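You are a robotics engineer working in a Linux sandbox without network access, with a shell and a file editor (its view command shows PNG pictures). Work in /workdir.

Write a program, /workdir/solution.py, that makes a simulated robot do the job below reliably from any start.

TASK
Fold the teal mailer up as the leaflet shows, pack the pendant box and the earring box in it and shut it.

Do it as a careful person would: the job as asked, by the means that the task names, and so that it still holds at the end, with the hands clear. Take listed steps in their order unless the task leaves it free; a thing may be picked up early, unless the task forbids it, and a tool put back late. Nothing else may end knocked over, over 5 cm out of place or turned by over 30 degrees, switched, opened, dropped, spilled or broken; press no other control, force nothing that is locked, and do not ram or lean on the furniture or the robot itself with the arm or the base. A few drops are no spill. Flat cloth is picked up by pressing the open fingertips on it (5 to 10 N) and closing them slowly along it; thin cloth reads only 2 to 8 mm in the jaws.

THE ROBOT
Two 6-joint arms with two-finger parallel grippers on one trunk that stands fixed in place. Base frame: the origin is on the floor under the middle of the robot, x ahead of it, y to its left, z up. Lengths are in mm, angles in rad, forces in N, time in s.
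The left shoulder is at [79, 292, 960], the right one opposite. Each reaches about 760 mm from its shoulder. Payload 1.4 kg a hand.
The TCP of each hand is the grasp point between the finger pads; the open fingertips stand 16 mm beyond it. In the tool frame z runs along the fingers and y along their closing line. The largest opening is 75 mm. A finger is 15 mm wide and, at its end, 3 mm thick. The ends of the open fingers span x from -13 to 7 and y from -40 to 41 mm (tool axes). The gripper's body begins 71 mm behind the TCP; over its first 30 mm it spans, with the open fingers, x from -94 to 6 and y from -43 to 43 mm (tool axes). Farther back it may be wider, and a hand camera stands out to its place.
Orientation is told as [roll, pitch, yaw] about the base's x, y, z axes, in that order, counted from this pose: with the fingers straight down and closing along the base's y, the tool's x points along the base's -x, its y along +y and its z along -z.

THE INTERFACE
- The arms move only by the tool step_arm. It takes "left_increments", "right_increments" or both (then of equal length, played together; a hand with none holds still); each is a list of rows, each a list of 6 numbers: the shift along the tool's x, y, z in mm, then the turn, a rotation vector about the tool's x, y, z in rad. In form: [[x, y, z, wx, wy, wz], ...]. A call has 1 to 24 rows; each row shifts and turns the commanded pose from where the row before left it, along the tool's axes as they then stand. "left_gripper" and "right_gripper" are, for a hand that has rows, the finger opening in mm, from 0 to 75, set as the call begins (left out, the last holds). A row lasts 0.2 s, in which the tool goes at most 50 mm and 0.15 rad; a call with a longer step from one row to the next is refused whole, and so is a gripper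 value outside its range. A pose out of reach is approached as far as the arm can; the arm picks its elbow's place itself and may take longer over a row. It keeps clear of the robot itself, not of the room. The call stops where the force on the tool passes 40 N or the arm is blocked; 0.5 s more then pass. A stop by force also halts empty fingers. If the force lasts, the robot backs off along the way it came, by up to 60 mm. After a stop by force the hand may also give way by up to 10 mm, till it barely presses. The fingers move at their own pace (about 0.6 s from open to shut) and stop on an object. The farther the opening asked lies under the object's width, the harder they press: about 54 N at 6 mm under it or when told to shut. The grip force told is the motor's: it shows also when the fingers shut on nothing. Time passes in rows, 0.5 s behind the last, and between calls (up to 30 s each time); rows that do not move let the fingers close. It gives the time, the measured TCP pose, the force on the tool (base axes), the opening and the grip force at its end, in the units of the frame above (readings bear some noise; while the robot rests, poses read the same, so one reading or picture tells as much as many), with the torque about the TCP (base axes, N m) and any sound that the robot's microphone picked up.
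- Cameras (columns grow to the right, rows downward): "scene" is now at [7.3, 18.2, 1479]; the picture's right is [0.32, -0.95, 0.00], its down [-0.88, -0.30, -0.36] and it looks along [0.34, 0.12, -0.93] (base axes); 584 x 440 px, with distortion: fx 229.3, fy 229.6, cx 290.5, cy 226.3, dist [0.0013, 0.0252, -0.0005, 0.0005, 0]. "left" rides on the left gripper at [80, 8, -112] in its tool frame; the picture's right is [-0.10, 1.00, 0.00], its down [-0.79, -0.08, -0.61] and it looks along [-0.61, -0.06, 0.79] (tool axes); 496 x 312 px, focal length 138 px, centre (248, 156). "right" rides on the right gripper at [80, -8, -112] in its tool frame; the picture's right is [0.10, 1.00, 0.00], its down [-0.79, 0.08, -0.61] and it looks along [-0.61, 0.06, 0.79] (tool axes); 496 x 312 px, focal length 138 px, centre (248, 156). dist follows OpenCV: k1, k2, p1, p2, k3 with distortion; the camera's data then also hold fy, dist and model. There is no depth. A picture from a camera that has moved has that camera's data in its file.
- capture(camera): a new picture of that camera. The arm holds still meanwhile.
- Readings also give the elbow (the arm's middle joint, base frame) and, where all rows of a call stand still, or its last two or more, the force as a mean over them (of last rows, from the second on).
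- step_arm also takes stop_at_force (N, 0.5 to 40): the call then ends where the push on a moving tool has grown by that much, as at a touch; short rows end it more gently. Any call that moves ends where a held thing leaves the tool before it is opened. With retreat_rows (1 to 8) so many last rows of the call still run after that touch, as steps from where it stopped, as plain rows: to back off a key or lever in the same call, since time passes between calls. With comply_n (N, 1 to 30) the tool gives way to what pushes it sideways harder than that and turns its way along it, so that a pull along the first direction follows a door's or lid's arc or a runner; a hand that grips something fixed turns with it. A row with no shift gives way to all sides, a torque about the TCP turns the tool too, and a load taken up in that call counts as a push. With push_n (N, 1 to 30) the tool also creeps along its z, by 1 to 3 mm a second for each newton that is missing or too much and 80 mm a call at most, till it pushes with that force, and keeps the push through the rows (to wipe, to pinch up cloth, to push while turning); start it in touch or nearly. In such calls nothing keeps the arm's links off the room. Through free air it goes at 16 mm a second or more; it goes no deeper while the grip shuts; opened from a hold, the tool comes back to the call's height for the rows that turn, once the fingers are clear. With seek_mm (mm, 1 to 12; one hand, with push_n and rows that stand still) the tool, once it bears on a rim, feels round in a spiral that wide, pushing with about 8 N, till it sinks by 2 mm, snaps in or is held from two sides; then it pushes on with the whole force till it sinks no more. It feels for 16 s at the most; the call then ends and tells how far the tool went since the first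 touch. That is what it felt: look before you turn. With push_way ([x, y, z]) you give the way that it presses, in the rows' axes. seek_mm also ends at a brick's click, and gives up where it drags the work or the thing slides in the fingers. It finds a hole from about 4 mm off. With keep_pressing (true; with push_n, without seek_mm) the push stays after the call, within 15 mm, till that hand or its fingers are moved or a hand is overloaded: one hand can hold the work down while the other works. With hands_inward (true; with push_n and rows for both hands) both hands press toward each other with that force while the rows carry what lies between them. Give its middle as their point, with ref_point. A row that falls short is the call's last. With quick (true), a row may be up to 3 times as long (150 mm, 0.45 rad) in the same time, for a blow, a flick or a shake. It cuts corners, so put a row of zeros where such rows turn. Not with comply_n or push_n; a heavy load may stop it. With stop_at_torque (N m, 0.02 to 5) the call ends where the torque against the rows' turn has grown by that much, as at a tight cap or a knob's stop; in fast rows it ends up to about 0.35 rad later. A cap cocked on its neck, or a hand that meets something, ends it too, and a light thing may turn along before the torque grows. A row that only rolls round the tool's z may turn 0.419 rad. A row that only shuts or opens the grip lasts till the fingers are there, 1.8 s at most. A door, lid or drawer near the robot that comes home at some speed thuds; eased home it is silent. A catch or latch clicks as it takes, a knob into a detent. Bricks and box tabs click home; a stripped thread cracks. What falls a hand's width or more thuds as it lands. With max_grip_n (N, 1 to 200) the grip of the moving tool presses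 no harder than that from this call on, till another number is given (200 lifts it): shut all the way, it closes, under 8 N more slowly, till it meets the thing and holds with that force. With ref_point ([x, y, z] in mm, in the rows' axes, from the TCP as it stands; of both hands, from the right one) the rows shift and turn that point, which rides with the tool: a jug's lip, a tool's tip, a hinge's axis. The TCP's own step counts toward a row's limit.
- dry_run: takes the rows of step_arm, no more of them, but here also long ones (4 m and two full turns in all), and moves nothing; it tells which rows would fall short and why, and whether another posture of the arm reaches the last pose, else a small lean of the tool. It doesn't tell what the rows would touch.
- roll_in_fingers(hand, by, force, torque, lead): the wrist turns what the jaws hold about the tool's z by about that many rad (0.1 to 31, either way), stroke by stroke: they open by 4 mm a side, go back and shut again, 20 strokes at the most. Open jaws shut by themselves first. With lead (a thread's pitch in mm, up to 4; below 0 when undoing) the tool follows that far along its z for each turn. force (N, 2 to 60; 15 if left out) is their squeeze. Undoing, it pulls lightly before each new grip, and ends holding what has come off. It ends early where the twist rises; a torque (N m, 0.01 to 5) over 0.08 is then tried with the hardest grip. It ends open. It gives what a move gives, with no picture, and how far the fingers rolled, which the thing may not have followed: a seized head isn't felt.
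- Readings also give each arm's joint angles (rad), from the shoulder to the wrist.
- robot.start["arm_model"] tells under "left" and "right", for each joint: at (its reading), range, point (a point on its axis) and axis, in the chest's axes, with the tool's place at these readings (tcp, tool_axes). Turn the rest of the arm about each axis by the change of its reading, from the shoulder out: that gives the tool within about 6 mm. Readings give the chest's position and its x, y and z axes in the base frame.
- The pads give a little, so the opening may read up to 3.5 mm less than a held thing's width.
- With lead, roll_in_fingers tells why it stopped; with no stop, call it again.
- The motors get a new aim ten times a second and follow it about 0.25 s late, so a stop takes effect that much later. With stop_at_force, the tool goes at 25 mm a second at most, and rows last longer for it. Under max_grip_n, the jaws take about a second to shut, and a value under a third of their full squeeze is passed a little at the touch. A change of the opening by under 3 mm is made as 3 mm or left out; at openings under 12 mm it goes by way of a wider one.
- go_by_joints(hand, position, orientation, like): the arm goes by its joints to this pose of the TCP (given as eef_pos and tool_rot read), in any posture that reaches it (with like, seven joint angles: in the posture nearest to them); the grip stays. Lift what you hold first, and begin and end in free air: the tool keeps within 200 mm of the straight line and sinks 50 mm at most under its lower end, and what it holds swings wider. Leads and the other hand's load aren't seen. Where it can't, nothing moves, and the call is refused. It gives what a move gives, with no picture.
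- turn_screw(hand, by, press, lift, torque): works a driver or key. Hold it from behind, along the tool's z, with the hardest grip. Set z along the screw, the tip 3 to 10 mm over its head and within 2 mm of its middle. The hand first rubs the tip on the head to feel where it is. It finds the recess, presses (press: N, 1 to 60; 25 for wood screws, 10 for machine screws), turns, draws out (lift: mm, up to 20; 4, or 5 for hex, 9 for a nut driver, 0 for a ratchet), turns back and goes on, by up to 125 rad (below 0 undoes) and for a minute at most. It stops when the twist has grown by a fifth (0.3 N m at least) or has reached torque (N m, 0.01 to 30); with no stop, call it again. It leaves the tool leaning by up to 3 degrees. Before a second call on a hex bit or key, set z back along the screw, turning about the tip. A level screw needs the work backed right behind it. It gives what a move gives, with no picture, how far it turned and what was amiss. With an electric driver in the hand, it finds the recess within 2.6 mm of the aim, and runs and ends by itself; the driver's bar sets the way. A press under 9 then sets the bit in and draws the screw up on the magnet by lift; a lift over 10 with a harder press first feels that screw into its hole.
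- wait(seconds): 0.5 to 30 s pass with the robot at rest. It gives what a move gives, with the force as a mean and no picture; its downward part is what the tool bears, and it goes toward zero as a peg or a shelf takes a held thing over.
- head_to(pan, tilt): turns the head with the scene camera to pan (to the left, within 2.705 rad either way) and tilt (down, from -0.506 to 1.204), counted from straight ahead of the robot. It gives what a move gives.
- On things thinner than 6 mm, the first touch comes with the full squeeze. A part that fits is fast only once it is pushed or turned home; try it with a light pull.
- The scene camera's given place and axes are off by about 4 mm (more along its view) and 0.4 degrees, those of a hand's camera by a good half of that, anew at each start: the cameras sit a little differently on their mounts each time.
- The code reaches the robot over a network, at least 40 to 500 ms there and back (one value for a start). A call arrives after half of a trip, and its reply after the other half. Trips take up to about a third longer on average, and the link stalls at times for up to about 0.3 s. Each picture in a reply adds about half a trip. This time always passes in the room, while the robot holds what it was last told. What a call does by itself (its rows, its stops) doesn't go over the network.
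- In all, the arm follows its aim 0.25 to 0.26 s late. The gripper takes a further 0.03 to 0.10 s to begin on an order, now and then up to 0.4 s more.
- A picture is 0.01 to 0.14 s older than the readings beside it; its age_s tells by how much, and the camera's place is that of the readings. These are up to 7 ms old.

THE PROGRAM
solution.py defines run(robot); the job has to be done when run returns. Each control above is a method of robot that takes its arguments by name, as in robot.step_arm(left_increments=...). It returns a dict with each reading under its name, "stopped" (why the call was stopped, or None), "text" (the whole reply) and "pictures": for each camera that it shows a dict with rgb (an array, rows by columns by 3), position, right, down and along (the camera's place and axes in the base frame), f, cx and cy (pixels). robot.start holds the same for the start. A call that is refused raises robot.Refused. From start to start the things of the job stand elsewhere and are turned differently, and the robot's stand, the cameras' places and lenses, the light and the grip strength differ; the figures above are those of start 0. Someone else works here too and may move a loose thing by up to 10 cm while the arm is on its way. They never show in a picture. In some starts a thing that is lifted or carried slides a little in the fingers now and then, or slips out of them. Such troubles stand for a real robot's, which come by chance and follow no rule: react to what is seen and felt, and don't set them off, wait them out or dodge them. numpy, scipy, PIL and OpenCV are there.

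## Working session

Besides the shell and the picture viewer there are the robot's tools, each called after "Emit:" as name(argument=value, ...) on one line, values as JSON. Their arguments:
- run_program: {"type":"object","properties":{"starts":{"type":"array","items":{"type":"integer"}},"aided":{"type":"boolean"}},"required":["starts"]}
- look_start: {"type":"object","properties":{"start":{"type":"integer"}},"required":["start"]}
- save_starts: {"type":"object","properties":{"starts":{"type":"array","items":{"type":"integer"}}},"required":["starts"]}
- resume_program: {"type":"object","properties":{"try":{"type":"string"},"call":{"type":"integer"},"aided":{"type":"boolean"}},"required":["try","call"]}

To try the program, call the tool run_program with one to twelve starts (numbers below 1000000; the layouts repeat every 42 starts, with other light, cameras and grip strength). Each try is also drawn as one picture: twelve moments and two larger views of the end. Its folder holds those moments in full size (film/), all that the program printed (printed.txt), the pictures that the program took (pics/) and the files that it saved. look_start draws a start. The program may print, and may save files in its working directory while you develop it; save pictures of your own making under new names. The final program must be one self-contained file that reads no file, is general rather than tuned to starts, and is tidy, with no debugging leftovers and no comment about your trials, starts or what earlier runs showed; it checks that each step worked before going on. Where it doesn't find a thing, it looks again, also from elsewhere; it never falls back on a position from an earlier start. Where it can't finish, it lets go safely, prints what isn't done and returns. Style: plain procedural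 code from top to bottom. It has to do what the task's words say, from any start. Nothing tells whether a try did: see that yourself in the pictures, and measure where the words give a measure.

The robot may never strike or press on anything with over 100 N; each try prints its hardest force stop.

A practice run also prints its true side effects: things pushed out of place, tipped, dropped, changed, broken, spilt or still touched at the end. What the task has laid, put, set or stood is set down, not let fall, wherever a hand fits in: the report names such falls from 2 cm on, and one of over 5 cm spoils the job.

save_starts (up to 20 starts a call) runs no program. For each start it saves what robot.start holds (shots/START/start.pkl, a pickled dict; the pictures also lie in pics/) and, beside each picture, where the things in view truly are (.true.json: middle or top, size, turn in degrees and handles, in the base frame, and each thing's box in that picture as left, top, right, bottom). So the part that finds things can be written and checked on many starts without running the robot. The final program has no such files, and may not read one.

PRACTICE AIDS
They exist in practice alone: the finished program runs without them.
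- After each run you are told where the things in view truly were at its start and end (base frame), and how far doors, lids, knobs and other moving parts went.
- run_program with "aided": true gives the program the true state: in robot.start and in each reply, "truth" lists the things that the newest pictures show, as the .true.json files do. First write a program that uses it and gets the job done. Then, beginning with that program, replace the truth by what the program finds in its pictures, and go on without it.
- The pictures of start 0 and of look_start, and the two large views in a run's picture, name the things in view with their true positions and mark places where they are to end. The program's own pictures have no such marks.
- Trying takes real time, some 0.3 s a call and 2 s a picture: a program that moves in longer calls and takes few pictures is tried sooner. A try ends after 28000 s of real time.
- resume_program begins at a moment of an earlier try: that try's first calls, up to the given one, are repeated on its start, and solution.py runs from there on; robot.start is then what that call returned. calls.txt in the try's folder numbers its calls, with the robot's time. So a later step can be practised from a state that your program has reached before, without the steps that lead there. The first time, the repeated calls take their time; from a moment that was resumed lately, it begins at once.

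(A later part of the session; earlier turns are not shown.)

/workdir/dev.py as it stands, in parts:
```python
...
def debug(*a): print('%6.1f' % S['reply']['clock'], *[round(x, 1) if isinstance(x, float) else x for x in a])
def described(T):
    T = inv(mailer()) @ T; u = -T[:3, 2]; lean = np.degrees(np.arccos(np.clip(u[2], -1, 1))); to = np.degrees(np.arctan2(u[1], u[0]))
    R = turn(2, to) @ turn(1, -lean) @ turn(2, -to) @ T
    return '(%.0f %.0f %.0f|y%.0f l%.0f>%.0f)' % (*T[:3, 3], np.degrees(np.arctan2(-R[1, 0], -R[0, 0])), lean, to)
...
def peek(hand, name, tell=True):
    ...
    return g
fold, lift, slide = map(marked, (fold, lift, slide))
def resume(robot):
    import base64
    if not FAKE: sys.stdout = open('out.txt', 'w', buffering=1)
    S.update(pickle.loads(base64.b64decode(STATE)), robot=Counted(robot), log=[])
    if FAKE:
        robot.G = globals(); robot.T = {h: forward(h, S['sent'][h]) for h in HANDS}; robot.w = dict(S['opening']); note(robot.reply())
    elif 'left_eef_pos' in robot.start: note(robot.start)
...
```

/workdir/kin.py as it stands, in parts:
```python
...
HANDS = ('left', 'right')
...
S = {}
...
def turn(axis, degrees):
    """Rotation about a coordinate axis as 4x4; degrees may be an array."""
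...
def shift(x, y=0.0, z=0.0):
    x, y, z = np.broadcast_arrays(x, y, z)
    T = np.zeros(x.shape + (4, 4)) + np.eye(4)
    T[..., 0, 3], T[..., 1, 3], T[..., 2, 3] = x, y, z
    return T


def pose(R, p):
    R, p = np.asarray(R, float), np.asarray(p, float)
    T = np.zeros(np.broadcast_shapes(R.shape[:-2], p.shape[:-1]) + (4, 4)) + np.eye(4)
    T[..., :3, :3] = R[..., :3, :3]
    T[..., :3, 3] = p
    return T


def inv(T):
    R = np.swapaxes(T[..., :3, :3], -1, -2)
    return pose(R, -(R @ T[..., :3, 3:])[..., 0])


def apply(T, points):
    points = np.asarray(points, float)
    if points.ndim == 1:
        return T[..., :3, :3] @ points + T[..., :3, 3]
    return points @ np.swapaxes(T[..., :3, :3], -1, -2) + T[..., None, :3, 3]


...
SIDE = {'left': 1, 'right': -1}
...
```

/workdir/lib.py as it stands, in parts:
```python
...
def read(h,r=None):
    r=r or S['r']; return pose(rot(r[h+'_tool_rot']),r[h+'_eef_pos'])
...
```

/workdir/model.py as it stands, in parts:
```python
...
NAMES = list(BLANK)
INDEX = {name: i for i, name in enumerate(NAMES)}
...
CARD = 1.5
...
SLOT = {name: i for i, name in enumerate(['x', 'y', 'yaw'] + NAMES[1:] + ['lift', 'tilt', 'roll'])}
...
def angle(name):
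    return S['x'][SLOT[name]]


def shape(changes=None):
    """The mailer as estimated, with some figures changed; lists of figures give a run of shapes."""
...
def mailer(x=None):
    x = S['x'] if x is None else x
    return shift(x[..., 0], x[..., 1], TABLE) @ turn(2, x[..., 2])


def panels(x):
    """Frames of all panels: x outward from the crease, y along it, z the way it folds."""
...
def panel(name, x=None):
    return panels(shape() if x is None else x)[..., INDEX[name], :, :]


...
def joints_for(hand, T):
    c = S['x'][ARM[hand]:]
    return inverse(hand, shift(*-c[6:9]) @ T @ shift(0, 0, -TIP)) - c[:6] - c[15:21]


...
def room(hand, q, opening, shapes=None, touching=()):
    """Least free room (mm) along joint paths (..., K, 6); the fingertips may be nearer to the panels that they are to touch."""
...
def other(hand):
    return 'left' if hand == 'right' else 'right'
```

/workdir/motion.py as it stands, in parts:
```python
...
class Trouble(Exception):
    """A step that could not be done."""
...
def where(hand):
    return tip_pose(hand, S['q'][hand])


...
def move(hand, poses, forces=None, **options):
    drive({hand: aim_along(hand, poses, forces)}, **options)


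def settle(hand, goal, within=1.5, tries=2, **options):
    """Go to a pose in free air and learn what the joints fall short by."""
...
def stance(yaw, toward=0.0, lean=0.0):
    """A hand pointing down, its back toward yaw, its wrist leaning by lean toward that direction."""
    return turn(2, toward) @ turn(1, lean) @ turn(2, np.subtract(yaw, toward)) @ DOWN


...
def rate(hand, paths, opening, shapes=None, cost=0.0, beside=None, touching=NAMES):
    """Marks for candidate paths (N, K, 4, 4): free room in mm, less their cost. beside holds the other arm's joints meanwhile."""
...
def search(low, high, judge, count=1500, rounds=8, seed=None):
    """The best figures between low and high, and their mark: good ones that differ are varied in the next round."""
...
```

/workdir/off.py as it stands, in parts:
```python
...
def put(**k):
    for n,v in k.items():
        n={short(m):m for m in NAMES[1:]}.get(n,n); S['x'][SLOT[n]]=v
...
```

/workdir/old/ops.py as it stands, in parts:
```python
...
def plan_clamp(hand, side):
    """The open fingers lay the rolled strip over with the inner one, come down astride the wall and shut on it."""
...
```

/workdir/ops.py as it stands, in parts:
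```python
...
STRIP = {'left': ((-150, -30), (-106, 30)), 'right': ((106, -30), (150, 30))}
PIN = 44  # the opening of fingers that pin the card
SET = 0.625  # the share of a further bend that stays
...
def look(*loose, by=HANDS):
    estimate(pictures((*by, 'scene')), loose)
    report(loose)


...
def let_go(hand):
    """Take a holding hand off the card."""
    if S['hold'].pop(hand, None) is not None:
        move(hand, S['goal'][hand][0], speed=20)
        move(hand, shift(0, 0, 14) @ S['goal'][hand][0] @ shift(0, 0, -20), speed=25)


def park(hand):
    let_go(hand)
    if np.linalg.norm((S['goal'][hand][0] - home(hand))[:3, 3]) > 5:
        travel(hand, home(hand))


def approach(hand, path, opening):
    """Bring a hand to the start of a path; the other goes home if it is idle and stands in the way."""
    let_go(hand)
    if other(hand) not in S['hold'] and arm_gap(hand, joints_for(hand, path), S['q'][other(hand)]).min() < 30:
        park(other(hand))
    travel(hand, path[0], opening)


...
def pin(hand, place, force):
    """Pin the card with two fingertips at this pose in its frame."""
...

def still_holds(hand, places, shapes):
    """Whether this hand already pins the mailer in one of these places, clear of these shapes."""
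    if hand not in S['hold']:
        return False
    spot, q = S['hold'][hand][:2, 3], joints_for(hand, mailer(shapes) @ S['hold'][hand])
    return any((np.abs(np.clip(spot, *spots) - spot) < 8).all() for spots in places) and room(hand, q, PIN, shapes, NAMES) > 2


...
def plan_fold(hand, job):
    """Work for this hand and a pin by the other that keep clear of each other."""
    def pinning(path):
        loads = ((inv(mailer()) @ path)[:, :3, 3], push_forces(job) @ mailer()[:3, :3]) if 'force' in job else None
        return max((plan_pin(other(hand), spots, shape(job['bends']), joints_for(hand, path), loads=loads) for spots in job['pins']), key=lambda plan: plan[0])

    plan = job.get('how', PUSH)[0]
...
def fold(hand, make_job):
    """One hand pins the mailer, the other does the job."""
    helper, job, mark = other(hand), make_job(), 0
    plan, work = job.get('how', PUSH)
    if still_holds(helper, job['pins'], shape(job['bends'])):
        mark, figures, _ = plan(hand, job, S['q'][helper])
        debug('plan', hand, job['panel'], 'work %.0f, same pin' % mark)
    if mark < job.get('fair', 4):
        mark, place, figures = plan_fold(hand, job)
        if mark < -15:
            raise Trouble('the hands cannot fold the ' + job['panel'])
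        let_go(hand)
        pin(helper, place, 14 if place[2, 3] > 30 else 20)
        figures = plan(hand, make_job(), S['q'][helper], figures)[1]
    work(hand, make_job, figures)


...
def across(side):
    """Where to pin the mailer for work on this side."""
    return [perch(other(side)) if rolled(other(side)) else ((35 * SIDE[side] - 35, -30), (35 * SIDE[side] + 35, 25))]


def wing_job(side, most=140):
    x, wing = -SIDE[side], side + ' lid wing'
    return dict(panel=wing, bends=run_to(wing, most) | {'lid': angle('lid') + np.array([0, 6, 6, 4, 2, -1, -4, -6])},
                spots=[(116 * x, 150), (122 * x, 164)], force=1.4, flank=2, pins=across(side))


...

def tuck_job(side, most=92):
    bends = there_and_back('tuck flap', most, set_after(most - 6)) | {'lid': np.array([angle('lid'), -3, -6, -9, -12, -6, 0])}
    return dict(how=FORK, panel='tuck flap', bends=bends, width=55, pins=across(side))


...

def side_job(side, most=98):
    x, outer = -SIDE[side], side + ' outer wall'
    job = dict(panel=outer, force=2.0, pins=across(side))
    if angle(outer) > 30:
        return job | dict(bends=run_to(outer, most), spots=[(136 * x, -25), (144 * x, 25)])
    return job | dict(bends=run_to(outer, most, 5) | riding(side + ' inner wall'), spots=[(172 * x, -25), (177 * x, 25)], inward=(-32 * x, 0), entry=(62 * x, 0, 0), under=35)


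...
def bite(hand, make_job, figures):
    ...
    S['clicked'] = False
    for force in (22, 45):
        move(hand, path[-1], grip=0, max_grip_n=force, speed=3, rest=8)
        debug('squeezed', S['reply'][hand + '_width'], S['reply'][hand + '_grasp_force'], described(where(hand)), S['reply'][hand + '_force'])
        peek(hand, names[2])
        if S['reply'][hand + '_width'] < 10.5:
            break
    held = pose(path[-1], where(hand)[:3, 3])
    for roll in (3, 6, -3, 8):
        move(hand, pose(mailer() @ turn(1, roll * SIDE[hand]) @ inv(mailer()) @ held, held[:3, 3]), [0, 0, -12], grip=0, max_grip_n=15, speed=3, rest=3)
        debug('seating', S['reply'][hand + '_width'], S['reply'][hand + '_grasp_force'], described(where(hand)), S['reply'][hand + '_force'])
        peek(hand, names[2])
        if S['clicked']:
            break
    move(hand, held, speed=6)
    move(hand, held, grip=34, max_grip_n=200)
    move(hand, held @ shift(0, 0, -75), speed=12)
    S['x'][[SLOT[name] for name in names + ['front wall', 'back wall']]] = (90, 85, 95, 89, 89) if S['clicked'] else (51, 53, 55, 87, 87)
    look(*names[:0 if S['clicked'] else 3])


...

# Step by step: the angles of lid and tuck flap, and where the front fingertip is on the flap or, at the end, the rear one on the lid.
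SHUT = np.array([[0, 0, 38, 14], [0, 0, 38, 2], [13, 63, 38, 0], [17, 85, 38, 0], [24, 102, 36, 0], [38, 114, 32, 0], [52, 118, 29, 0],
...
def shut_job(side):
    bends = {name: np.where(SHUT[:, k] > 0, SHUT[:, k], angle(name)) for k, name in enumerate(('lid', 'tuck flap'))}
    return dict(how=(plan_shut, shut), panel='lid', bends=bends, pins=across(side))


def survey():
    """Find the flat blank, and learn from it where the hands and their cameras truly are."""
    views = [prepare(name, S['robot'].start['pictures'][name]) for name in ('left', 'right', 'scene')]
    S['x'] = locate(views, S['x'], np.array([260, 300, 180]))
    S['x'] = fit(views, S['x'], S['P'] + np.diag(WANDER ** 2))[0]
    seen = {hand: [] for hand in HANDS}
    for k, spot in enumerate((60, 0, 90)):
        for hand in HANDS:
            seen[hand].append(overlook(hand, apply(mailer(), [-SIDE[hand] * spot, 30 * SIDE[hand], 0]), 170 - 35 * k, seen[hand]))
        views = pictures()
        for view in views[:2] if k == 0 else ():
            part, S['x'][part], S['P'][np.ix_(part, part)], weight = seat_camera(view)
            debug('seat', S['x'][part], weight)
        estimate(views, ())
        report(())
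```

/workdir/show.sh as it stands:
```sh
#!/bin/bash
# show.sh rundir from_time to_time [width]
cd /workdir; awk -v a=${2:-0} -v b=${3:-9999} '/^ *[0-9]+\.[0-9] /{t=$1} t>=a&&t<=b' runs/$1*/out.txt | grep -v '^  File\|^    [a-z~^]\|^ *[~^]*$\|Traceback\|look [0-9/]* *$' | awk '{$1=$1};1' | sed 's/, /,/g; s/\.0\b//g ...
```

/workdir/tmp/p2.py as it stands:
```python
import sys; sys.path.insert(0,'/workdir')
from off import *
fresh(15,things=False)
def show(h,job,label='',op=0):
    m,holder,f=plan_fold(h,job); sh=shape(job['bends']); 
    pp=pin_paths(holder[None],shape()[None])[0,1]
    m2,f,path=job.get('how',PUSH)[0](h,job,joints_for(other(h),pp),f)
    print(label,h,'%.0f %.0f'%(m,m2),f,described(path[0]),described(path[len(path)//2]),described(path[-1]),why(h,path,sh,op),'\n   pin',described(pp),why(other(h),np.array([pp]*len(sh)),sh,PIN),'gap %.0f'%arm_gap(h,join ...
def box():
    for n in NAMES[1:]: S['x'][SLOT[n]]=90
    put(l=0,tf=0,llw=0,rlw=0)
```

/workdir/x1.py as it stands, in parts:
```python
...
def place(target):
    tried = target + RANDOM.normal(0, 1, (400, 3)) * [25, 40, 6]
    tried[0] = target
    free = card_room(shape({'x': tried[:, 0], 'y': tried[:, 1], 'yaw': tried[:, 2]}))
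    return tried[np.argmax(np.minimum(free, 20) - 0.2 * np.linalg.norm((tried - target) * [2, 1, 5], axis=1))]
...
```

```bash
cd /workdir
python3 - <<'E'
s=open('ops.py').read()
s=s.replace("for roll in (3, 6, -3, 8):","for roll in (7, -3, 9, -4, 9):").replace("held[:3, 3]), [0, 0, -12], grip=0","held[:3, 3]), [0, 0, -17], grip=0")
s=s.replace("def side_job(side, most=98):\n    x, outer = -SIDE[side], side + ' outer wall'","def side_job(side):\n    x, outer, most = -SIDE[side], side + ' outer wall', 91")
s=s.replace("def wing_job(side, most=140):","def wing_job(side, most=157):").replace("spots=[(116 * x, 150), (122 * x, 164)], force=1.4","spots=[(113 * x, 158), (118 * x, 174)], force=1.6")
s=s.replace("np.array([0, 6, 6, 4, 2, -1, -4, -6])","np.array([0, 5, 6, 4, 1, -3, -6, -8])")
s=s.replace("= (90, 85, 95, 89, 89) if","= (90, 81, 99, 89, 89) if")
open('ops.py','w').write(s)
E
python3 embed.py 074_start57 611; cat > x2.py <<'E'
from dev import *
def job(robot):
    resume(robot); S['cheat'] = True
    for n in ('right', 'left'): fold(n, lambda: wing_job(n))
    fold('left', lambda: tuck_job('left'))
    fold('left', lambda: shut_job('left'))
    for h in HANDS: park(h)
    look()
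E
./mk.sh kin.py model.py motion.py vision.py ops.py dev.py state.py x2.py; python3 fake.py 15 | cut -c1-150 | grep  'plan\|push\|pin\|END\|rror'
```

```text
074_start57 call 611
   0.0 plan right right lid wing work 7 pin 12
   8.0 pin left (-91 -16 66|y0 l19>-180) [0, 0, 0]
  12.3 push right (118 67 115|y80 l76>-7) (101 21 115|y81 l75>-11) (50 46 118|y29 l71>-55)
  26.6 plan left left lid wing work 13 pin 5
  39.4 pin right (91 -17 66|y0 l30>-0) [0, 0, 0]
  44.1 push left (-117 65 114|y83 l63>161) (-103 23 114|y119 l54>-154) (-51 46 117|y141 l55>-131)
  56.8 plan left tuck flap work 1, same pin
  56.8 plan left tuck flap work 13 pin -2
  66.8 pin right (91 -4 66|y-0 l45>-0) [0, 0, 0]
  86.9 plan left lid work 5, same pin
 114.4 END real 28 cpu 29
```

Emit:
resume_program(try="074_start57", call=611, aided=true)

```text
start 57: the program ran to its end; ended at 923 s after 24 calls; force stops 0; side effects: parcel left roll is still touched; parcel lid is still touched; picture: runs/075_start57/film.png
truly, at the start (base frame, mm): teal mailer middle [446.0, 45.0, 741.0], turned -75.0 degrees; pendant box middle [646.0, -106.0, 762.0], turned -159.0 degrees; teal mailer inside top [450.0, 46.0, 743.0], turned -75.0 degrees; earring box middle [674.0, -192.0, 761.0], turned -159.0 degrees; teal mailer left front ear middle [339.0, 133.0, 741.0], turned to -0.0 degrees (shut 90.0, open 0.0); teal mailer front wall middle [366.0, 24.0, 741.0], turned to 0.0 degrees (shut 90.0, open 0.0); teal mailer left outer wall middle [415.0, 166.0, 741.0], turned to -0.0 degrees (shut 90.0, open 0.0); teal mailer left wall top middle [406.0, 200.0, 741.0], turned to -0.0 degrees (shut 90.0, open 0.0); teal mailer left inner wall middle [398.0, 233.0, 741.0], turned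 to -0.0 degrees (shut 90.0, open 0.0); teal mailer left back ear middle [497.0, 175.0, 741.0], turned to 0.0 degrees (shut 90.0, open 0.0); teal mailer right front ear middle [396.0, -84.0, 741.0], turned to -0.0 degrees (shut 90.0, open 0.0); teal mailer back wall middle [527.0, 66.0, 741.0], turned to -0.0 degrees (shut 90.0, open 0.0); teal mailer right outer wall middle [478.0, -76.0, 741.0], turned to -0.0 degrees (shut 90.0, open 0.0); teal mailer left lid wing middle [579.0, 188.0, 741.0], turned to 0.0 degrees (shut 90.0, open 0.0); teal mailer right wall top middle [487.0, -110.0, 741.0], turned to -0.0 degrees (shut 90.0, open 0.0); teal mailer right back ear middle [554.0, -43.0, 741.0], turned to 0.0 degrees (shut 90.0, open 0.0)
truly, at the end (base frame, mm): teal mailer middle [369.0, 23.0, 742.0], turned -107.0 degrees; pendant box middle [650.0, -105.0, 762.0], turned -160.0 degrees; teal mailer inside top [373.0, 22.0, 743.0], turned -107.0 degrees; earring box middle [676.0, -191.0, 761.0], turned -161.0 degrees; teal mailer left wall top middle [395.0, 109.0, 804.0], turned to 94.4 degrees (shut 90.0, open 0.0); teal mailer left outer wall middle [396.0, 113.0, 773.0], turned to 89.8 degrees (shut 90.0, open 0.0); teal mailer left inner wall middle [394.0, 106.0, 773.0], turned to 85.0 degrees (shut 90.0, open 0.0); teal mailer right lid wing middle [390.0, -93.0, 854.0], turned to 1.1 degrees (shut 90.0, open 0.0); teal mailer left lid wing middle [452.0, 108.0, 854.0], turned to -3.6 degrees (shut 90.0, open 0.0); teal mailer lid middle [421.0, 8.0, 854.0], turned to -2.3 degrees (shut 90.0, open 0.0); teal mailer front wall middle [319.0, 38.0, 773.0], turned to 89.5 degrees (shut 90.0, open 0.0); teal mailer tuck flap middle [424.0, 6.0, 932.0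], turned to -1.2 degrees (shut 90.0, open 0.0); teal mailer back wall middle [418.0, 8.0, 773.0], turned to 89.7 degrees (shut 90.0, open 0.0); teal mailer right wall top middle [343.0, -63.0, 805.0], turned to 80.8 degrees (shut 90.0, open 0.0); teal mailer right inner wall middle [344.0, -60.0, 775.0], turned to 98.5 degrees (shut 90.0, open 0.0); teal mailer right outer wall middle [342.0, -66.0, 773.0], turned to 89.6 degrees (shut 90.0, open 0.0)
truly, parts that move: teal mailer left front ear turns from 90 (shut) to 0 (open) degrees: -0 at the start, -0 to 90.1 on the way, 89.5 at the end; teal mailer front wall turns from 90 (shut) to 0 (open) degrees: 0 at the start, 0 to 89.5 on the way, 89.5 at the end; teal mailer left outer wall turns from 90 (shut) to 0 (open) degrees: -0 at the start, -0 to 90.4 on the way, 89.8 at the end; teal mailer left wall top turns from 90 (shut) to 0 (open) degrees: -0 at the start, -0 to 98.1 on the way, 94.4 at the end; teal mailer left inner wall turns from 90 (shut) to 0 (open) degrees: -0 at the start, -0 to 110.2 on the way, 85 at the end; teal mailer left back ear turns from 90 (shut) to 0 (open) degrees: 0 at the start, 0 to 90.1 on the way, 89.5 at the end; teal mailer right front ear turns from 90 (shut) to 0 (open) degrees: -0 at the start, -0 to 90.2 on the way, 89.5 at the end; teal mailer back wall turns from 90 (shut) to 0 (open) degrees: -0 at the start, -0 to 90 on the way, 89.7 at the end
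```

```bash
cd /workdir; ./show.sh 075 0 9999 170
```

```text
887.4 == 611 fold right
887.4 plan right right lid wing work 7 pin 12
894.2 look 69/92 WRONG rbe 85(90) rwt 85(80)
898.2 pin left (-89 -16 66|y0 l20>-180) [1.1,-1.3,11.4]
907.1 look 86/109 lwt 85 liw 94 off [-3.2 3. 0.3] WRONG liw 99(94) rwt 86(80) riw 95(99)
907.1 push right (117 67 115|y80 l78>-7) (100 21 115|y81 l75>-12) (50 47 117|y29 l73>-61)
915.4 got (118 66 113|y80 l78>-7)(99 13 115|y80 l76>-11)(54 50 119|y28 l74>-62) [1.6,-2.4,0.4]
peek bw 90 lwt 94 liw 85 rlw 6 at 369,23,742,-107 t0
922 look 98/126 rlw 1 WRONG lwt 82(94) liw 99(85) row 100(90) rwt 86(81) rlw 89(1)
922 == 635 fold left
922 plan left left lid wing work 8 pin -42
<run_path>.Trouble: the hands cannot fold the left lid wing
922 == 635
922 END real 57 cpu 17
```

```bash
cd /workdir
python3 - <<'E'
s=open('ops.py').read()
s=s.replace('''    if S['hold'].pop(hand, None) is not None:
        move(hand, S['goal'][hand][0], speed=20)
        move(hand, shift(0, 0, 14) @ S['goal'][hand][0] @ shift(0, 0, -20), speed=25)
''','''    if S['hold'].pop(hand, None) is not None:
        clamped = S['opening'][hand] == 0
        move(hand, S['goal'][hand][0], speed=20, grip=24 if clamped else None, max_grip_n=200)
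        move(hand, shift(0, 0, 14) @ S['goal'][hand][0] @ shift(0, 0, -35 if clamped else -20), speed=25)
''')
s=s.replace('''def still_holds(hand, places, shapes):
    """Whether this hand already pins the mailer in one of these places, clear of these shapes."""
    if hand not in S['hold']:
        return False
    spot, q = S['hold'][hand][:2, 3], joints_for(hand, mailer(shapes) @ S['hold'][hand])
    return any((np.abs(np.clip(spot, *spots) - spot) < 8).all() for spots in places) and room(hand, q, PIN, shapes, NAMES) > 2
''','''def plan_clamp(hand, shapes, beside=None):
    """The best way to take the front wall between the fingers, clear of these shapes and of the other arm's joints meanwhile."""
    shapes = np.vstack([shape(), shape(), shapes])
    beside = None if beside is None else np.vstack([beside[:1], beside[:1], beside])

    def contacts(figures):
        way, slant, along = figures.T
        local = shift(63, along) @ turn(2, slant) @ shift(-30) @ turn(1, -90) @ turn(2, 90 * np.sign(way))
        return inv(mailer()) @ panel('front wall') @ local

    def judge(figures):
        paths = mailer(shapes) @ contacts(figures)[:, None]
        paths[:, 0] = paths[:, 0] @ shift(0, 0, -48)
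        cost = 0.03 * np.abs(figures[:, 1]) + 0.3 * np.maximum(26 - np.abs(figures[:, 2]), 0)
        return rate(hand, paths, 24, shapes, cost, beside, ['front wall'])

    figures, mark = search([-1, -45, -65], [1, 45, 65], judge, 200, 4)
    return mark, contacts(figures[None])[0]


def clamp(hand, place):
    """Hold the finished tray by its front wall."""
    approach(hand, np.array([mailer() @ place @ shift(0, 0, -48), mailer() @ place]), 24)
    look(by=[hand])
    contact = mailer() @ place
    settle(hand, contact @ shift(0, 0, -40))
    move(hand, contact, speed=10)
    move(hand, contact, grip=0, max_grip_n=40, rest=5)
    S['hold'][hand] = place
    debug('clamp', hand, described(where(hand)), S['reply'][hand + '_force'], S['reply'][hand + '_width'], S['reply'][hand + '_grasp_force'])
    if not 0.8 < S['reply'][hand + '_width'] < 6:
        raise Trouble('the %s hand missed the front wall' % hand)


def still_holds(hand, places, shapes):
    """Whether this hand already holds the mailer in one of these places, clear of these shapes."""
    if hand not in S['hold']:
        return False
    spot, q = S['hold'][hand][:2, 3], joints_for(hand, mailer(shapes) @ S['hold'][hand])
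    there = any((np.abs(np.clip(spot, *spots) - spot) < 8).all() for spots in places)
    return there and room(hand, q, S['opening'][hand], shapes, NAMES) > 2
''')
s=s.replace('''PIN = 44 ''','''CLAMP = ((-90, -55), (90, -48))
PIN = 44 ''')
s=s.replace('''    def pinning(path):
        loads''','''    def pinning(path):
        if job['pins'] == [CLAMP]:
            return plan_clamp(other(hand), shape(job['bends']), joints_for(hand, path))
        loads''')
s=s.replace('''        pin(helper, place, 14 if place[2, 3] > 30 else 20)
''','''        if job['pins'] == [CLAMP]:
            clamp(helper, place)
        else:
            pin(helper, place, 14 if place[2, 3] > 30 else 20)
''')
s=s.replace("force=1.6, flank=2, pins=across(side))","force=1.6, flank=2, pins=[CLAMP])")
s=s.replace("def tuck_job(side, most=92):","def tuck_job(most=92):").replace("width=55, pins=across(side))","width=55, pins=[CLAMP])")
a=s.index("# Step by step: the angles of lid and tuck flap"); b=s.index("def survey():")
s=s[:a]+'''# Step by step: the angles of lid and tuck flap, how far from the crease the front fingertip is on the flap and how far off it,
# the opening, and how far the rear fingertip is off the lid.
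SHUT = np.array([[0, 0, 38, 14, 62, 0], [0, 0, 38, 2, 62, 0], [13, 63, 38, 0, 62, 0], [17, 85, 38, 0, 62, 0], [24, 102, 37, 0, 45, 1],
                 [36, 116, 35, 0, 39, 0], [52, 121, 33, 0, 39, 0], [61, 119, 30, 0, 39, 0], [69, 111, 27, 0, 39, 0],
                 [73, 105, 25, 9, 56, 0], [82, 98, 18, 11, 60, 0], [91, 90, 1, 13, 60, 0]])


def shut_shapes():
    return shape({name: np.where(SHUT[:, k] > 0, SHUT[:, k], angle(name)) for k, name in enumerate(('lid', 'tuck flap'))})


def shut_paths(figures):
    """The open fingers come down astride the crease of the tuck flap: one bends the flap in, the other presses the lid."""
    way, pitch, late, x, roll = figures.T[:, :, None]
    early = np.clip((8 - np.arange(len(SHUT))) / 5, 0, 1)
    frames = inv(mailer()) @ panels(shut_shapes())
    front = (frames[:, INDEX['tuck flap']] @ shift(SHUT[:, 2], 0, -CARD - SHUT[:, 3]))[:, :3, 3]
    height = -CARD - (inv(frames[:, INDEX['lid']]) @ shift(*front.T))[:, 2, 3]
    touching = np.degrees(np.arcsin(np.clip((SHUT[:, 5] - height) / SHUT[:, 4], -1, 1))) + SHUT[:, 0] - 90
    rolled_by = np.where(np.arange(len(SHUT)) < 4, roll, touching)
    R = turn(0, rolled_by) @ turn(1, late + (pitch - late) * early) @ stance(90 + 90 * np.sign(way))
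    middle = front + R[..., :3, 1] * -np.sign(way)[..., None] * SHUT[:, 4:5] / 2 + x[..., None] * [1, 0, 0]
    middle[..., 2] += 6 * np.abs(R[..., 2, 0])
    return mailer() @ pose(R, middle)


def plan_shut(hand):
    def judge(figures):
        paths, cost = shut_paths(figures), 0.05 * np.abs(figures[:, 1:] - [0, 0, 0, 8]).sum(1)
        parts = ([0, 1, 2, 3], [4, 5, 6, 7, 8], [9, 10, 11])
        return np.min([rate(hand, paths[:, part], SHUT[part[0], 4], shut_shapes()[part], cost, None, ['lid', 'tuck flap', 'front wall']) for part in parts], 0)

    figures, mark = search([-1, -50, -50, -30, 0], [1, 50, 50, 30, 25], judge, 300, 6)
    return mark, hand, figures


def shut():
    mark, hand, figures = max((plan_shut(hand) for hand in HANDS), key=lambda plan: plan[0])
    park(other(hand))
    approach(hand, shut_paths(figures[None])[0], SHUT[0, 4])
    look(by=[hand])
    path = shut_paths(figures[None])[0]
    debug('shut', hand, mark, figures)
    settle(hand, path[0])
    for T, row, force in zip(path[1:], SHUT[1:], [0, 1.5, 2, 2, 3, 3, 3, 4, 4, 5, 7]):
        move(hand, T, [0, 0, -force], speed=6, grip=row[4])
        debug('shutting', row[:2], S['reply'][hand + '_width'], described(where(hand)), described(T), S['reply'][hand + '_force'])
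        peek(hand, 'tuck flap')
    move(hand, shift(0, 0, 30) @ path[-1], speed=8)
    S['x'][[SLOT['lid'], SLOT['tuck flap']]] = 90
    look('lid')


'''+s[b:]
open('ops.py','w').write(s)
s=open('dev.py').read()
s=s.replace("fold, lift, slide = map(marked, (fold, lift, slide))","fold, lift, slide, shut = map(marked, (fold, lift, slide, shut))")
open('dev.py','w').write(s)
E
cd tmp; cat > p3.py <<'E'
from p2 import *
put(x=420,y=45,yaw=-80); box(); put(llw=88,rlw=88,tf=45)
for h in HANDS:
    m,_,f=plan_shut(h); p=shut_paths(f[None])[0]; print(h,m,f)
for T,row,sh in zip(p,SHUT,shut_shapes()):
    tips=apply(T,[[0,-row[4]/2,0],[0,row[4]/2,0]]); tips=tips[np.argsort(apply(inv(mailer()),tips)[:,1])]
    print(row[:2],described(T),'tuck',apply(inv(panel('tuck flap',sh)),tips[0]),'lid',apply(inv(panel('lid',sh)),tips[1]),apply(inv(mailer()),tips[0])[1:], 'tip',apply(inv(mailer())@panel('tuck flap',sh),[56,0,0])[1:])
E
time python3 p3.py
```

```text
left 13.535781183191974 [ -0.3 -11.9  -0.    0.3  14.8]
right 12.144812766832313 [ 0.8 40.4  0.5 -0.3 12.9]
[0 0] (-0 66 213|y-175 l42>-15) tuck [ 40.7   0.3 -18.2] lid [155.1   0.3 -44.5] [ 35.6 205.6] tip [ 11.9 203.6]
[0 0] (-0 57 204|y-175 l42>-15) tuck [40.7  0.3 -6.2] lid [146.6   0.3 -36. ] [ 27.1 197.1] tip [ 11.9 203.6]
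[13 63] (-0 23 183|y-175 l42>-15) tuck [38.9  0.3 -5.2] lid [121.8   0.3 -29.7] [ -7.4 175.9] tip [-25.2 175. ]
[17 85] (-0 15 164|y-175 l42>-15) tuck [37.2  0.3 -5.2] lid [103.6   0.3 -25.2] [-15.1 157. ] tip [-32.4 148. ]
[ 24 102] (-0 3 136|y178 l33>9) tuck [35.1  0.3 -4.1] lid [73.9  0.3 -3.8] [-19.8 138.1] tip [-34.3 122.5]
[ 36 116] (-0 -5 119|y-179 l25>-12) tuck [32.8  0.3 -2.7] lid [67.8  0.3 -3. ] [-24.8 117.2] tip [-33.3  95.5]
[ 52 121] (-0 -14 99|y-178 l21>-39) tuck [31.4  0.3 -1.7] lid [60.7  0.3 -2.8] [-32.5  94.8] tip [-33.8  70.1]
[ 61 119] (-0 -19 90|y-179 l20>-64) tuck [29.2  0.3 -1.5] lid [60.1  0.3 -2.2] [-37.1  83.5] tip [-35.6  56.7]
[ 69 111] (-0 -25 81|y-180 l23>-89) tuck [27.   0.3 -1.5] lid [63.4  0.3 -1.5] [-43.   73.1] tip [-41.5  44.1]
[ 73 105] (-0 -28 75|y-180 l13>-88) tuck [ 25.    0.3 -10.5] lid [55.   0.3 -1.5] [-55.1  68.9] tip [-45.7  37.6]
[82 98] (-0 -30 67|y-180 l13>-88) tuck [ 18.    0.3 -12.5] lid [53.3  0.3 -1.5] [-59.6  60.3] tip [-47.1  22.3]
[91 90] (-0 -33 63|y-180 l3>-82) tuck [  1.    0.3 -14.5] lid [54.2  0.3 -1.5] [-62.6  61.5] tip [-47.1   6.7]
real	0m3.994s
user	0m3.741s
sys	0m0.287s
```

```bash
cd /workdir; python3 - <<'E'
s=open('ops.py').read()
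a=s.index("# Step by step: the angles of lid and tuck flap"); b=s.index("def shut():")
s=s[:a]+'''# Step by step: the angles of lid and tuck flap, then how far along and how far off the flap and the lid the two fingertips are.
SHUT = np.array([[0, 0, 36, 14, 140, 42], [0, 0, 36, 2, 132, 34], [13, 63, 36, 0, 112, 28], [17, 85, 36, 0, 92, 21], [24, 101, 35, 0, 73, 1],
                 [36, 115, 35, 0, 72, 0], [50, 121, 34, 0, 72, 0], [65, 116, 33, 0, 72, 0], [70, 108, 22, 9, 70, 0], [80, 99, 10, 13, 68, 0],
                 [91, 90, -4, 14, 66, 0]])


def shut_shapes():
    return shape({name: np.where(SHUT[:, k] > 0, SHUT[:, k], angle(name)) for k, name in enumerate(('lid', 'tuck flap'))})


def shut_paths(figures):
    """The open fingers come down astride the crease of the tuck flap: one bends the flap in, the other presses the lid.
    Also gives the openings."""
    way, pitch, late, x, roll = figures.T[:, :, None]
    early = np.clip((7 - np.arange(len(SHUT))) / 3, 0, 1)
    front, rear = ((inv(mailer()) @ panel(name, shut_shapes()) @ shift(SHUT[:, k], 0, -CARD - SHUT[:, k + 1]))[:, :3, 3]
                   for k, name in ((2, 'tuck flap'), (4, 'lid')))
    opening = np.linalg.norm(rear - front, axis=1)
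    roll = np.degrees(np.arcsin((rear - front)[:, 2] / opening)) + roll * (np.arange(len(SHUT)) < 4)
    R = turn(0, roll) @ turn(1, late + (pitch - late) * early) @ stance(90 + 90 * np.sign(way))
    middle = front + R[..., :3, 1] * -np.sign(way)[..., None] * opening[:, None] / 2 + x[..., None] * [1, 0, 0]
    middle[..., 2] += 6 * np.abs(R[..., 2, 0])
    return mailer() @ pose(R, middle), opening


def plan_shut(hand):
    def judge(figures):
        (paths, opening), cost = shut_paths(figures), 0.05 * np.abs(figures[:, 1:] - [0, 0, 0, 4]).sum(1)
        return np.min([rate(hand, paths[:, part], opening[part[0]], shut_shapes()[part], cost, None, ['lid', 'tuck flap', 'front wall'])
                       for part in ([0, 1, 2, 3], [4, 5, 6, 7], [8, 9, 10])], 0)

    figures, mark = search([-1, -50, -50, -30, 0], [1, 50, 50, 30, 20], judge, 300, 6)
    return mark, hand, figures


'''+s[b:]
s=s.replace('''    approach(hand, shut_paths(figures[None])[0], SHUT[0, 4])
    look(by=[hand])
    path = shut_paths(figures[None])[0]
''','''    approach(hand, shut_paths(figures[None])[0][0], 62)
    look(by=[hand])
    (path,), openings = shut_paths(figures[None])
''').replace('''    for T, row, force in zip(path[1:], SHUT[1:], [0, 1.5, 2, 2, 3, 3, 3, 4, 4, 5, 7]):
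        move(hand, T, [0, 0, -force], speed=6, grip=row[4])
''','''    for T, row, opening, force in zip(path[1:], SHUT[1:], openings[1:], [0, 1.5, 2, 2, 3, 3, 3, 4, 5, 7]):
        move(hand, T, [0, 0, -force], speed=6, grip=opening)
''')
open('ops.py','w').write(s)
E
cd tmp; cat > p3.py <<'E'
from p2 import *
put(x=420,y=45,yaw=-80); box(); put(llw=88,rlw=88,tf=45)
for h in HANDS:
    m,_,f=plan_shut(h); (p,),w=shut_paths(f[None]); print(h,m,f)
print(w,*map(described,p))
E
python3 p3.py; cd ..; cat > x2.py <<'E'
from dev import *
def job(robot):
    resume(robot); S['cheat'] = True
    for n in ('right', 'left'): fold(n, lambda: wing_job(n))
    fold('left', tuck_job)
    shut()
    for h in HANDS: park(h)
    look()
E
./mk.sh kin.py model.py motion.py vision.py ops.py dev.py state.py x2.py; python3 fake.py 15 | cut -c1-150 | grep  'plan\|push\|pin\|clamp\|END\|rror\|Trou'
```

```text
left 13.52127751327321 [ -0.  -10.4   0.3  -1.2  12. ]
right 11.925715902423185 [ 0.5 38.4  7.  -0.2 10.8]
[58.1 58.7 61.1 59.5 42.9 36.7 33.4 35.  41.6 46.4 49.2] (-0 65 211|y-175 l41>-18) (-0 57 203|y-175 l41>-18) (-0 23 185|y-173 l42>-22) (-0 15 165|y-174 l41>-19) (-0 3 138|y178 l39>7) (-0 -7 122|y-177 l31>-23) (-0 -17 105|y-175 l34>-58) (-0 -26 85|y-177 l41>-79) (-0 -34 84|y-179 l19>-68) (-0 -38 76|y-180 l10>-45) (-0 -39 66|y180 l7>15)
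   0.0 plan right right lid wing work 7 pin 9
   8.2 clamp left (-39 -52 43|y-0 l42>-179) [0, 0, 0] 2.6 0
  12.9 push right (117 67 111|y81 l74>-8) (100 21 111|y87 l74>-8) (50 44 114|y46 l70>-40)
  26.2 plan left left lid wing work 13 pin 4
  40.5 clamp right (44 -52 41|y-180 l34>-2) [0, 0, 0] 2.6 0
  44.8 push left (-118 65 111|y83 l67>163) (-103 22 111|y108 l74>-160) (-51 45 114|y131 l76>-140)
  57.5 plan left tuck flap work 1, same pin
  57.5 plan left tuck flap work 2 pin 9
  65.3 clamp right (42 -52 44|y-180 l45>-1) [0, 0, 0] 2.6 0
 124.2 END real 36 cpu 36
```

Emit:
resume_program(try="074_start57", call=611, aided=true)

```text
start 57: the program ran to its end; ended at 1071 s after 116 calls; force stops 0; side effects: none; picture: runs/076_start57/film.png
truly, at the start (base frame, mm): teal mailer middle [446.0, 45.0, 741.0], turned -75.0 degrees; pendant box middle [646.0, -106.0, 762.0], turned -159.0 degrees; teal mailer inside top [450.0, 46.0, 743.0], turned -75.0 degrees; earring box middle [674.0, -192.0, 761.0], turned -159.0 degrees; teal mailer left front ear middle [339.0, 133.0, 741.0], turned to -0.0 degrees (shut 90.0, open 0.0); teal mailer front wall middle [366.0, 24.0, 741.0], turned to 0.0 degrees (shut 90.0, open 0.0); teal mailer left outer wall middle [415.0, 166.0, 741.0], turned to -0.0 degrees (shut 90.0, open 0.0); teal mailer left wall top middle [406.0, 200.0, 741.0], turned to -0.0 degrees (shut 90.0, open 0.0); teal mailer left inner wall middle [398.0, 233.0, 741.0], turned to -0.0 degrees (shut 90.0, open 0.0); teal mailer left back ear middle [497.0, 175.0, 741.0], turned to 0.0 degrees (shut 90.0, open 0.0); teal mailer right front ear middle [396.0, -84.0, 741.0], turned to -0.0 degrees (shut 90.0, open 0.0);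 teal mailer back wall middle [527.0, 66.0, 741.0], turned to -0.0 degrees (shut 90.0, open 0.0); teal mailer right outer wall middle [478.0, -76.0, 741.0], turned to -0.0 degrees (shut 90.0, open 0.0); teal mailer left lid wing middle [579.0, 188.0, 741.0], turned to 0.0 degrees (shut 90.0, open 0.0); teal mailer right wall top middle [487.0, -110.0, 741.0], turned to -0.0 degrees (shut 90.0, open 0.0); teal mailer right back ear middle [554.0, -43.0, 741.0], turned to 0.0 degrees (shut 90.0, open 0.0)
truly, at the end (base frame, mm): teal mailer middle [454.0, 63.0, 741.0], turned -76.0 degrees; pendant box middle [650.0, -105.0, 762.0], turned -160.0 degrees; earring box middle [676.0, -191.0, 761.0], turned -161.0 degrees; teal mailer left lid wing middle [431.0, 142.0, 817.0], turned to 92.0 degrees (shut 90.0, open 0.0); teal mailer left wall top middle [432.0, 151.0, 805.0], turned to 80.3 degrees (shut 90.0, open 0.0); teal mailer left outer wall middle [431.0, 154.0, 773.0], turned to 89.6 degrees (shut 90.0, open 0.0); teal mailer left inner wall middle [433.0, 147.0, 775.0], turned to 98.9 degrees (shut 90.0, open 0.0); teal mailer tuck flap middle [400.0, 50.0, 864.0], turned to 43.8 degrees (shut 90.0, open 0.0); teal mailer lid middle [464.0, 66.0, 836.0], turned to 50.3 degrees (shut 90.0, open 0.0); teal mailer front wall middle [404.0, 51.0, 773.0], turned to 90.3 degrees (shut 90.0, open 0.0); teal mailer right lid wing middle [470.0, -18.0, 817.0], turned to 88.2 degrees (shut 90.0, open 0.0); teal mailer right wall top middle [475.0, -24.0, 805.0], turned to 83.5 degrees (shut 90.0, open 0.0); teal mailer right outer wall middle [476.0, -27.0, 773.0], turned to 89.6 degrees (shut 90.0, open 0.0); mailer leaflet middle [667.0, 508.0, 873.0], turned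 -49.0 degrees
truly, parts that move: teal mailer left front ear turns from 90 (shut) to 0 (open) degrees: -0 at the start, -0 to 89.5 on the way, 89.5 at the end; teal mailer front wall turns from 90 (shut) to 0 (open) degrees: 0 at the start, 0 to 91.2 on the way, 90.3 at the end; teal mailer left outer wall turns from 90 (shut) to 0 (open) degrees: -0 at the start, -0 to 89.7 on the way, 89.6 at the end; teal mailer left wall top turns from 90 (shut) to 0 (open) degrees: -0 at the start, -0 to 80.8 on the way, 80.3 at the end; teal mailer left inner wall turns from 90 (shut) to 0 (open) degrees: -0 at the start, -0 to 98.9 on the way, 98.9 at the end; teal mailer left back ear turns from 90 (shut) to 0 (open) degrees: 0 at the start, 0 to 89.5 on the way, 89.4 at the end; teal mailer right front ear turns from 90 (shut) to 0 (open) degrees: -0 at the start, -0 to 89.5 on the way, 89.4 at the end; teal mailer back wall turns from 90 (shut) to 0 (open) degrees: -0 at the start, -0 to 91.2 on the way, 91.2 at the end
```

```bash
cd /workdir; ./show.sh 076 0 9999 170
```

```text
887.4 == 611 fold right
887.4 plan right right lid wing work 7 pin 9
895.5 look 110/133 WRONG rwt 85(80)
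902.5 clamp left (-34 -46 47|y-0 l43>-177) [-2.3,0.2,-0.1] 2.7 34.9
911.4 look 89/116 at 427,47,744,-75 t2 off [-9.5 -0.6 -0.5] WRONG rwt 85(81)
911.4 push right (117 65 112|y79 l75>-9) (100 19 111|y88 l74>-7) (50 42 115|y57 l76>-37)
919.2 got (119 63 109|y78 l75>-9)(100 14 111|y86 l74>-7)(52 38 106|y56 l74>-38) [0.6,-2,-2.5]
peek l -5 rlw 148 at 424,48,742,-74 t0
925.2 look 182/227 l -1 riw 98 rlw 82 at 427,48,743,-75 t1 WRONG rwt 86(81)
925.2 == 637 fold left
925.2 plan left left lid wing work 13 pin 6
945 look 119/137 at 426,47,741,-75 t0 off [-5.8 3. -0.5] WRONG rwt 86(81)
952 clamp right (7 -48 46|y-180 l45>-2) [0.3,-1,1.7] 2.7 35
960.2 look 93/103 at 430,48,742,-76 t1 WRONG rbe 49(90) rwt 86(81)
960.2 push left (-116 64 113|y81 l73>168) (-100 21 113|y94 l68>170) (-52 44 116|y127 l76>-144)
969.5 got (-114 65 117|y81 l75>168)(-100 19 113|y95 l69>170)(-52 48 108|y129 l75>-143) [-1.7,0.7,0.2]
peek l -5 llw 165 at 429,46,742,-77 t0
975.8 look 135/155 l -2 llw 92 at 432,46,742,-77 t0 WRONG rwt 86(81)
975.8 == 664 fold left
975.8 plan left tuck flap work 0,same pin
975.8 plan left tuck flap work 1 pin 8
989.3 look 106/125 WRONG rwt 86(81)
994.5 clamp right (36 -50 44|y180 l45>-1) [1.6,1,3.6] 2.7 34.5
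1001.1 look 31/42 at 435,46,742,-77 t0 off [-8.5 2.5 -0.2] WRONG rwt 86(81)
1001.1 fork left [-0.8 41.7 41.8 31.8 50.4] (-50 60 196|y-179 l42>176) (-50 31 187|y162 l58>-142)
1014.9 got (-47 49 166|y146 l83>-131) (-50 42 168|y145 l82>-132) [-1.4,0.8,-0.3] 2.4 39.7
peek l 4 tf 74 rwt 83 riw 96 at 446,45,743,-79 t2
1020.5 look 137/173 fw 90 bw 90 l 0 tf 36 at 437,48,744,-77 t2
1020.5 == 689 shut
1039 look 114/136 at 436,47,741,-77 t0
1039 shut left 13.2 [ -0.9 -19.4 0.1 -0.3 13.1]
1042.8 shutting [0 0] 55.2 (1 59 207|y-2 l24>-146) (0 61 204|y-2 l24>-146) [3.7,-1.5,1.4]
1045.3 shutting [13 63] 61.2 (0 24 189|y-4 l29>-133) (0 21 185|y-4 l29>-134) [2.5,-0.7,4.4]
peek l 13 tf 58
1046.9 shutting [17 85] 61.2 (-0 14 168|y-3 l27>-137) (0 14 165|y-3 l27>-138) [-0.7,1.1,5.3]
peek l 18 tf 76
1049.9 shutting [ 24 101] 43.2 (1 4 141|y1 l20>166) (0 2 136|y1 l20>165) [-3.1,2.4,1.6]
peek l 24 tf 89 rlw 84 at 439,47,741,-77 t0
1052.4 shutting [ 36 115] 37.5 (0 -15 122|y-1 l18>-136) (0 -9 120|y-2 l19>-134) [0.9,-1.8,3.2]
peek l 43 tf 86 rlw 88 at 445,48,741,-78 t0
1054.8 shutting [ 50 121] 33 (2 -23 103|y-2 l30>-103) (-0 -18 104|y-2 l31>-102) [-0.9,0.4,4]
peek l 60 tf 71 at 456,50,741,-77 t0
1056.7 shutting [ 65 116] 36 (4 -30 84|y-0 l40>-90) (-0 -27 85|y0 l41>-90) [-1.4,2.3,3.5]
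peek l 71 tf 65 at 459,50,741,-77 t0
1059.5 shutting [ 70 108] 42.3 (6 -32 87|y0 l19>-93) (-0 -34 83|y0 l19>-90) [-1.7,3,1.5]
peek tf 49 at 463,51,742,-75 t0
1061.4 shutting [80 99] 46.2 (7 -36 78|y0 l8>-95) (-0 -39 74|y0 l8>-89) [-3.7,2.6,1.2]
peek l 79
1063 shutting [91 90] 49.2 (8 -36 69|y0 l1>159) (-0 -40 65|y-0 l1>84) [-3.7,2.1,4.3]
peek l 86 tf 44
1064.8 look 97/131 l 67 at 457,53,741,-75 t0 WRONG rlw 81(89)
1070.8 look 62/97 l 50 at 454,63,741,-76 t0 off [-16.8 3.8 -1.4] WRONG l 67(50) tf 39(44)
1070.8 == 727
1070.8 END real 318 cpu 40
```

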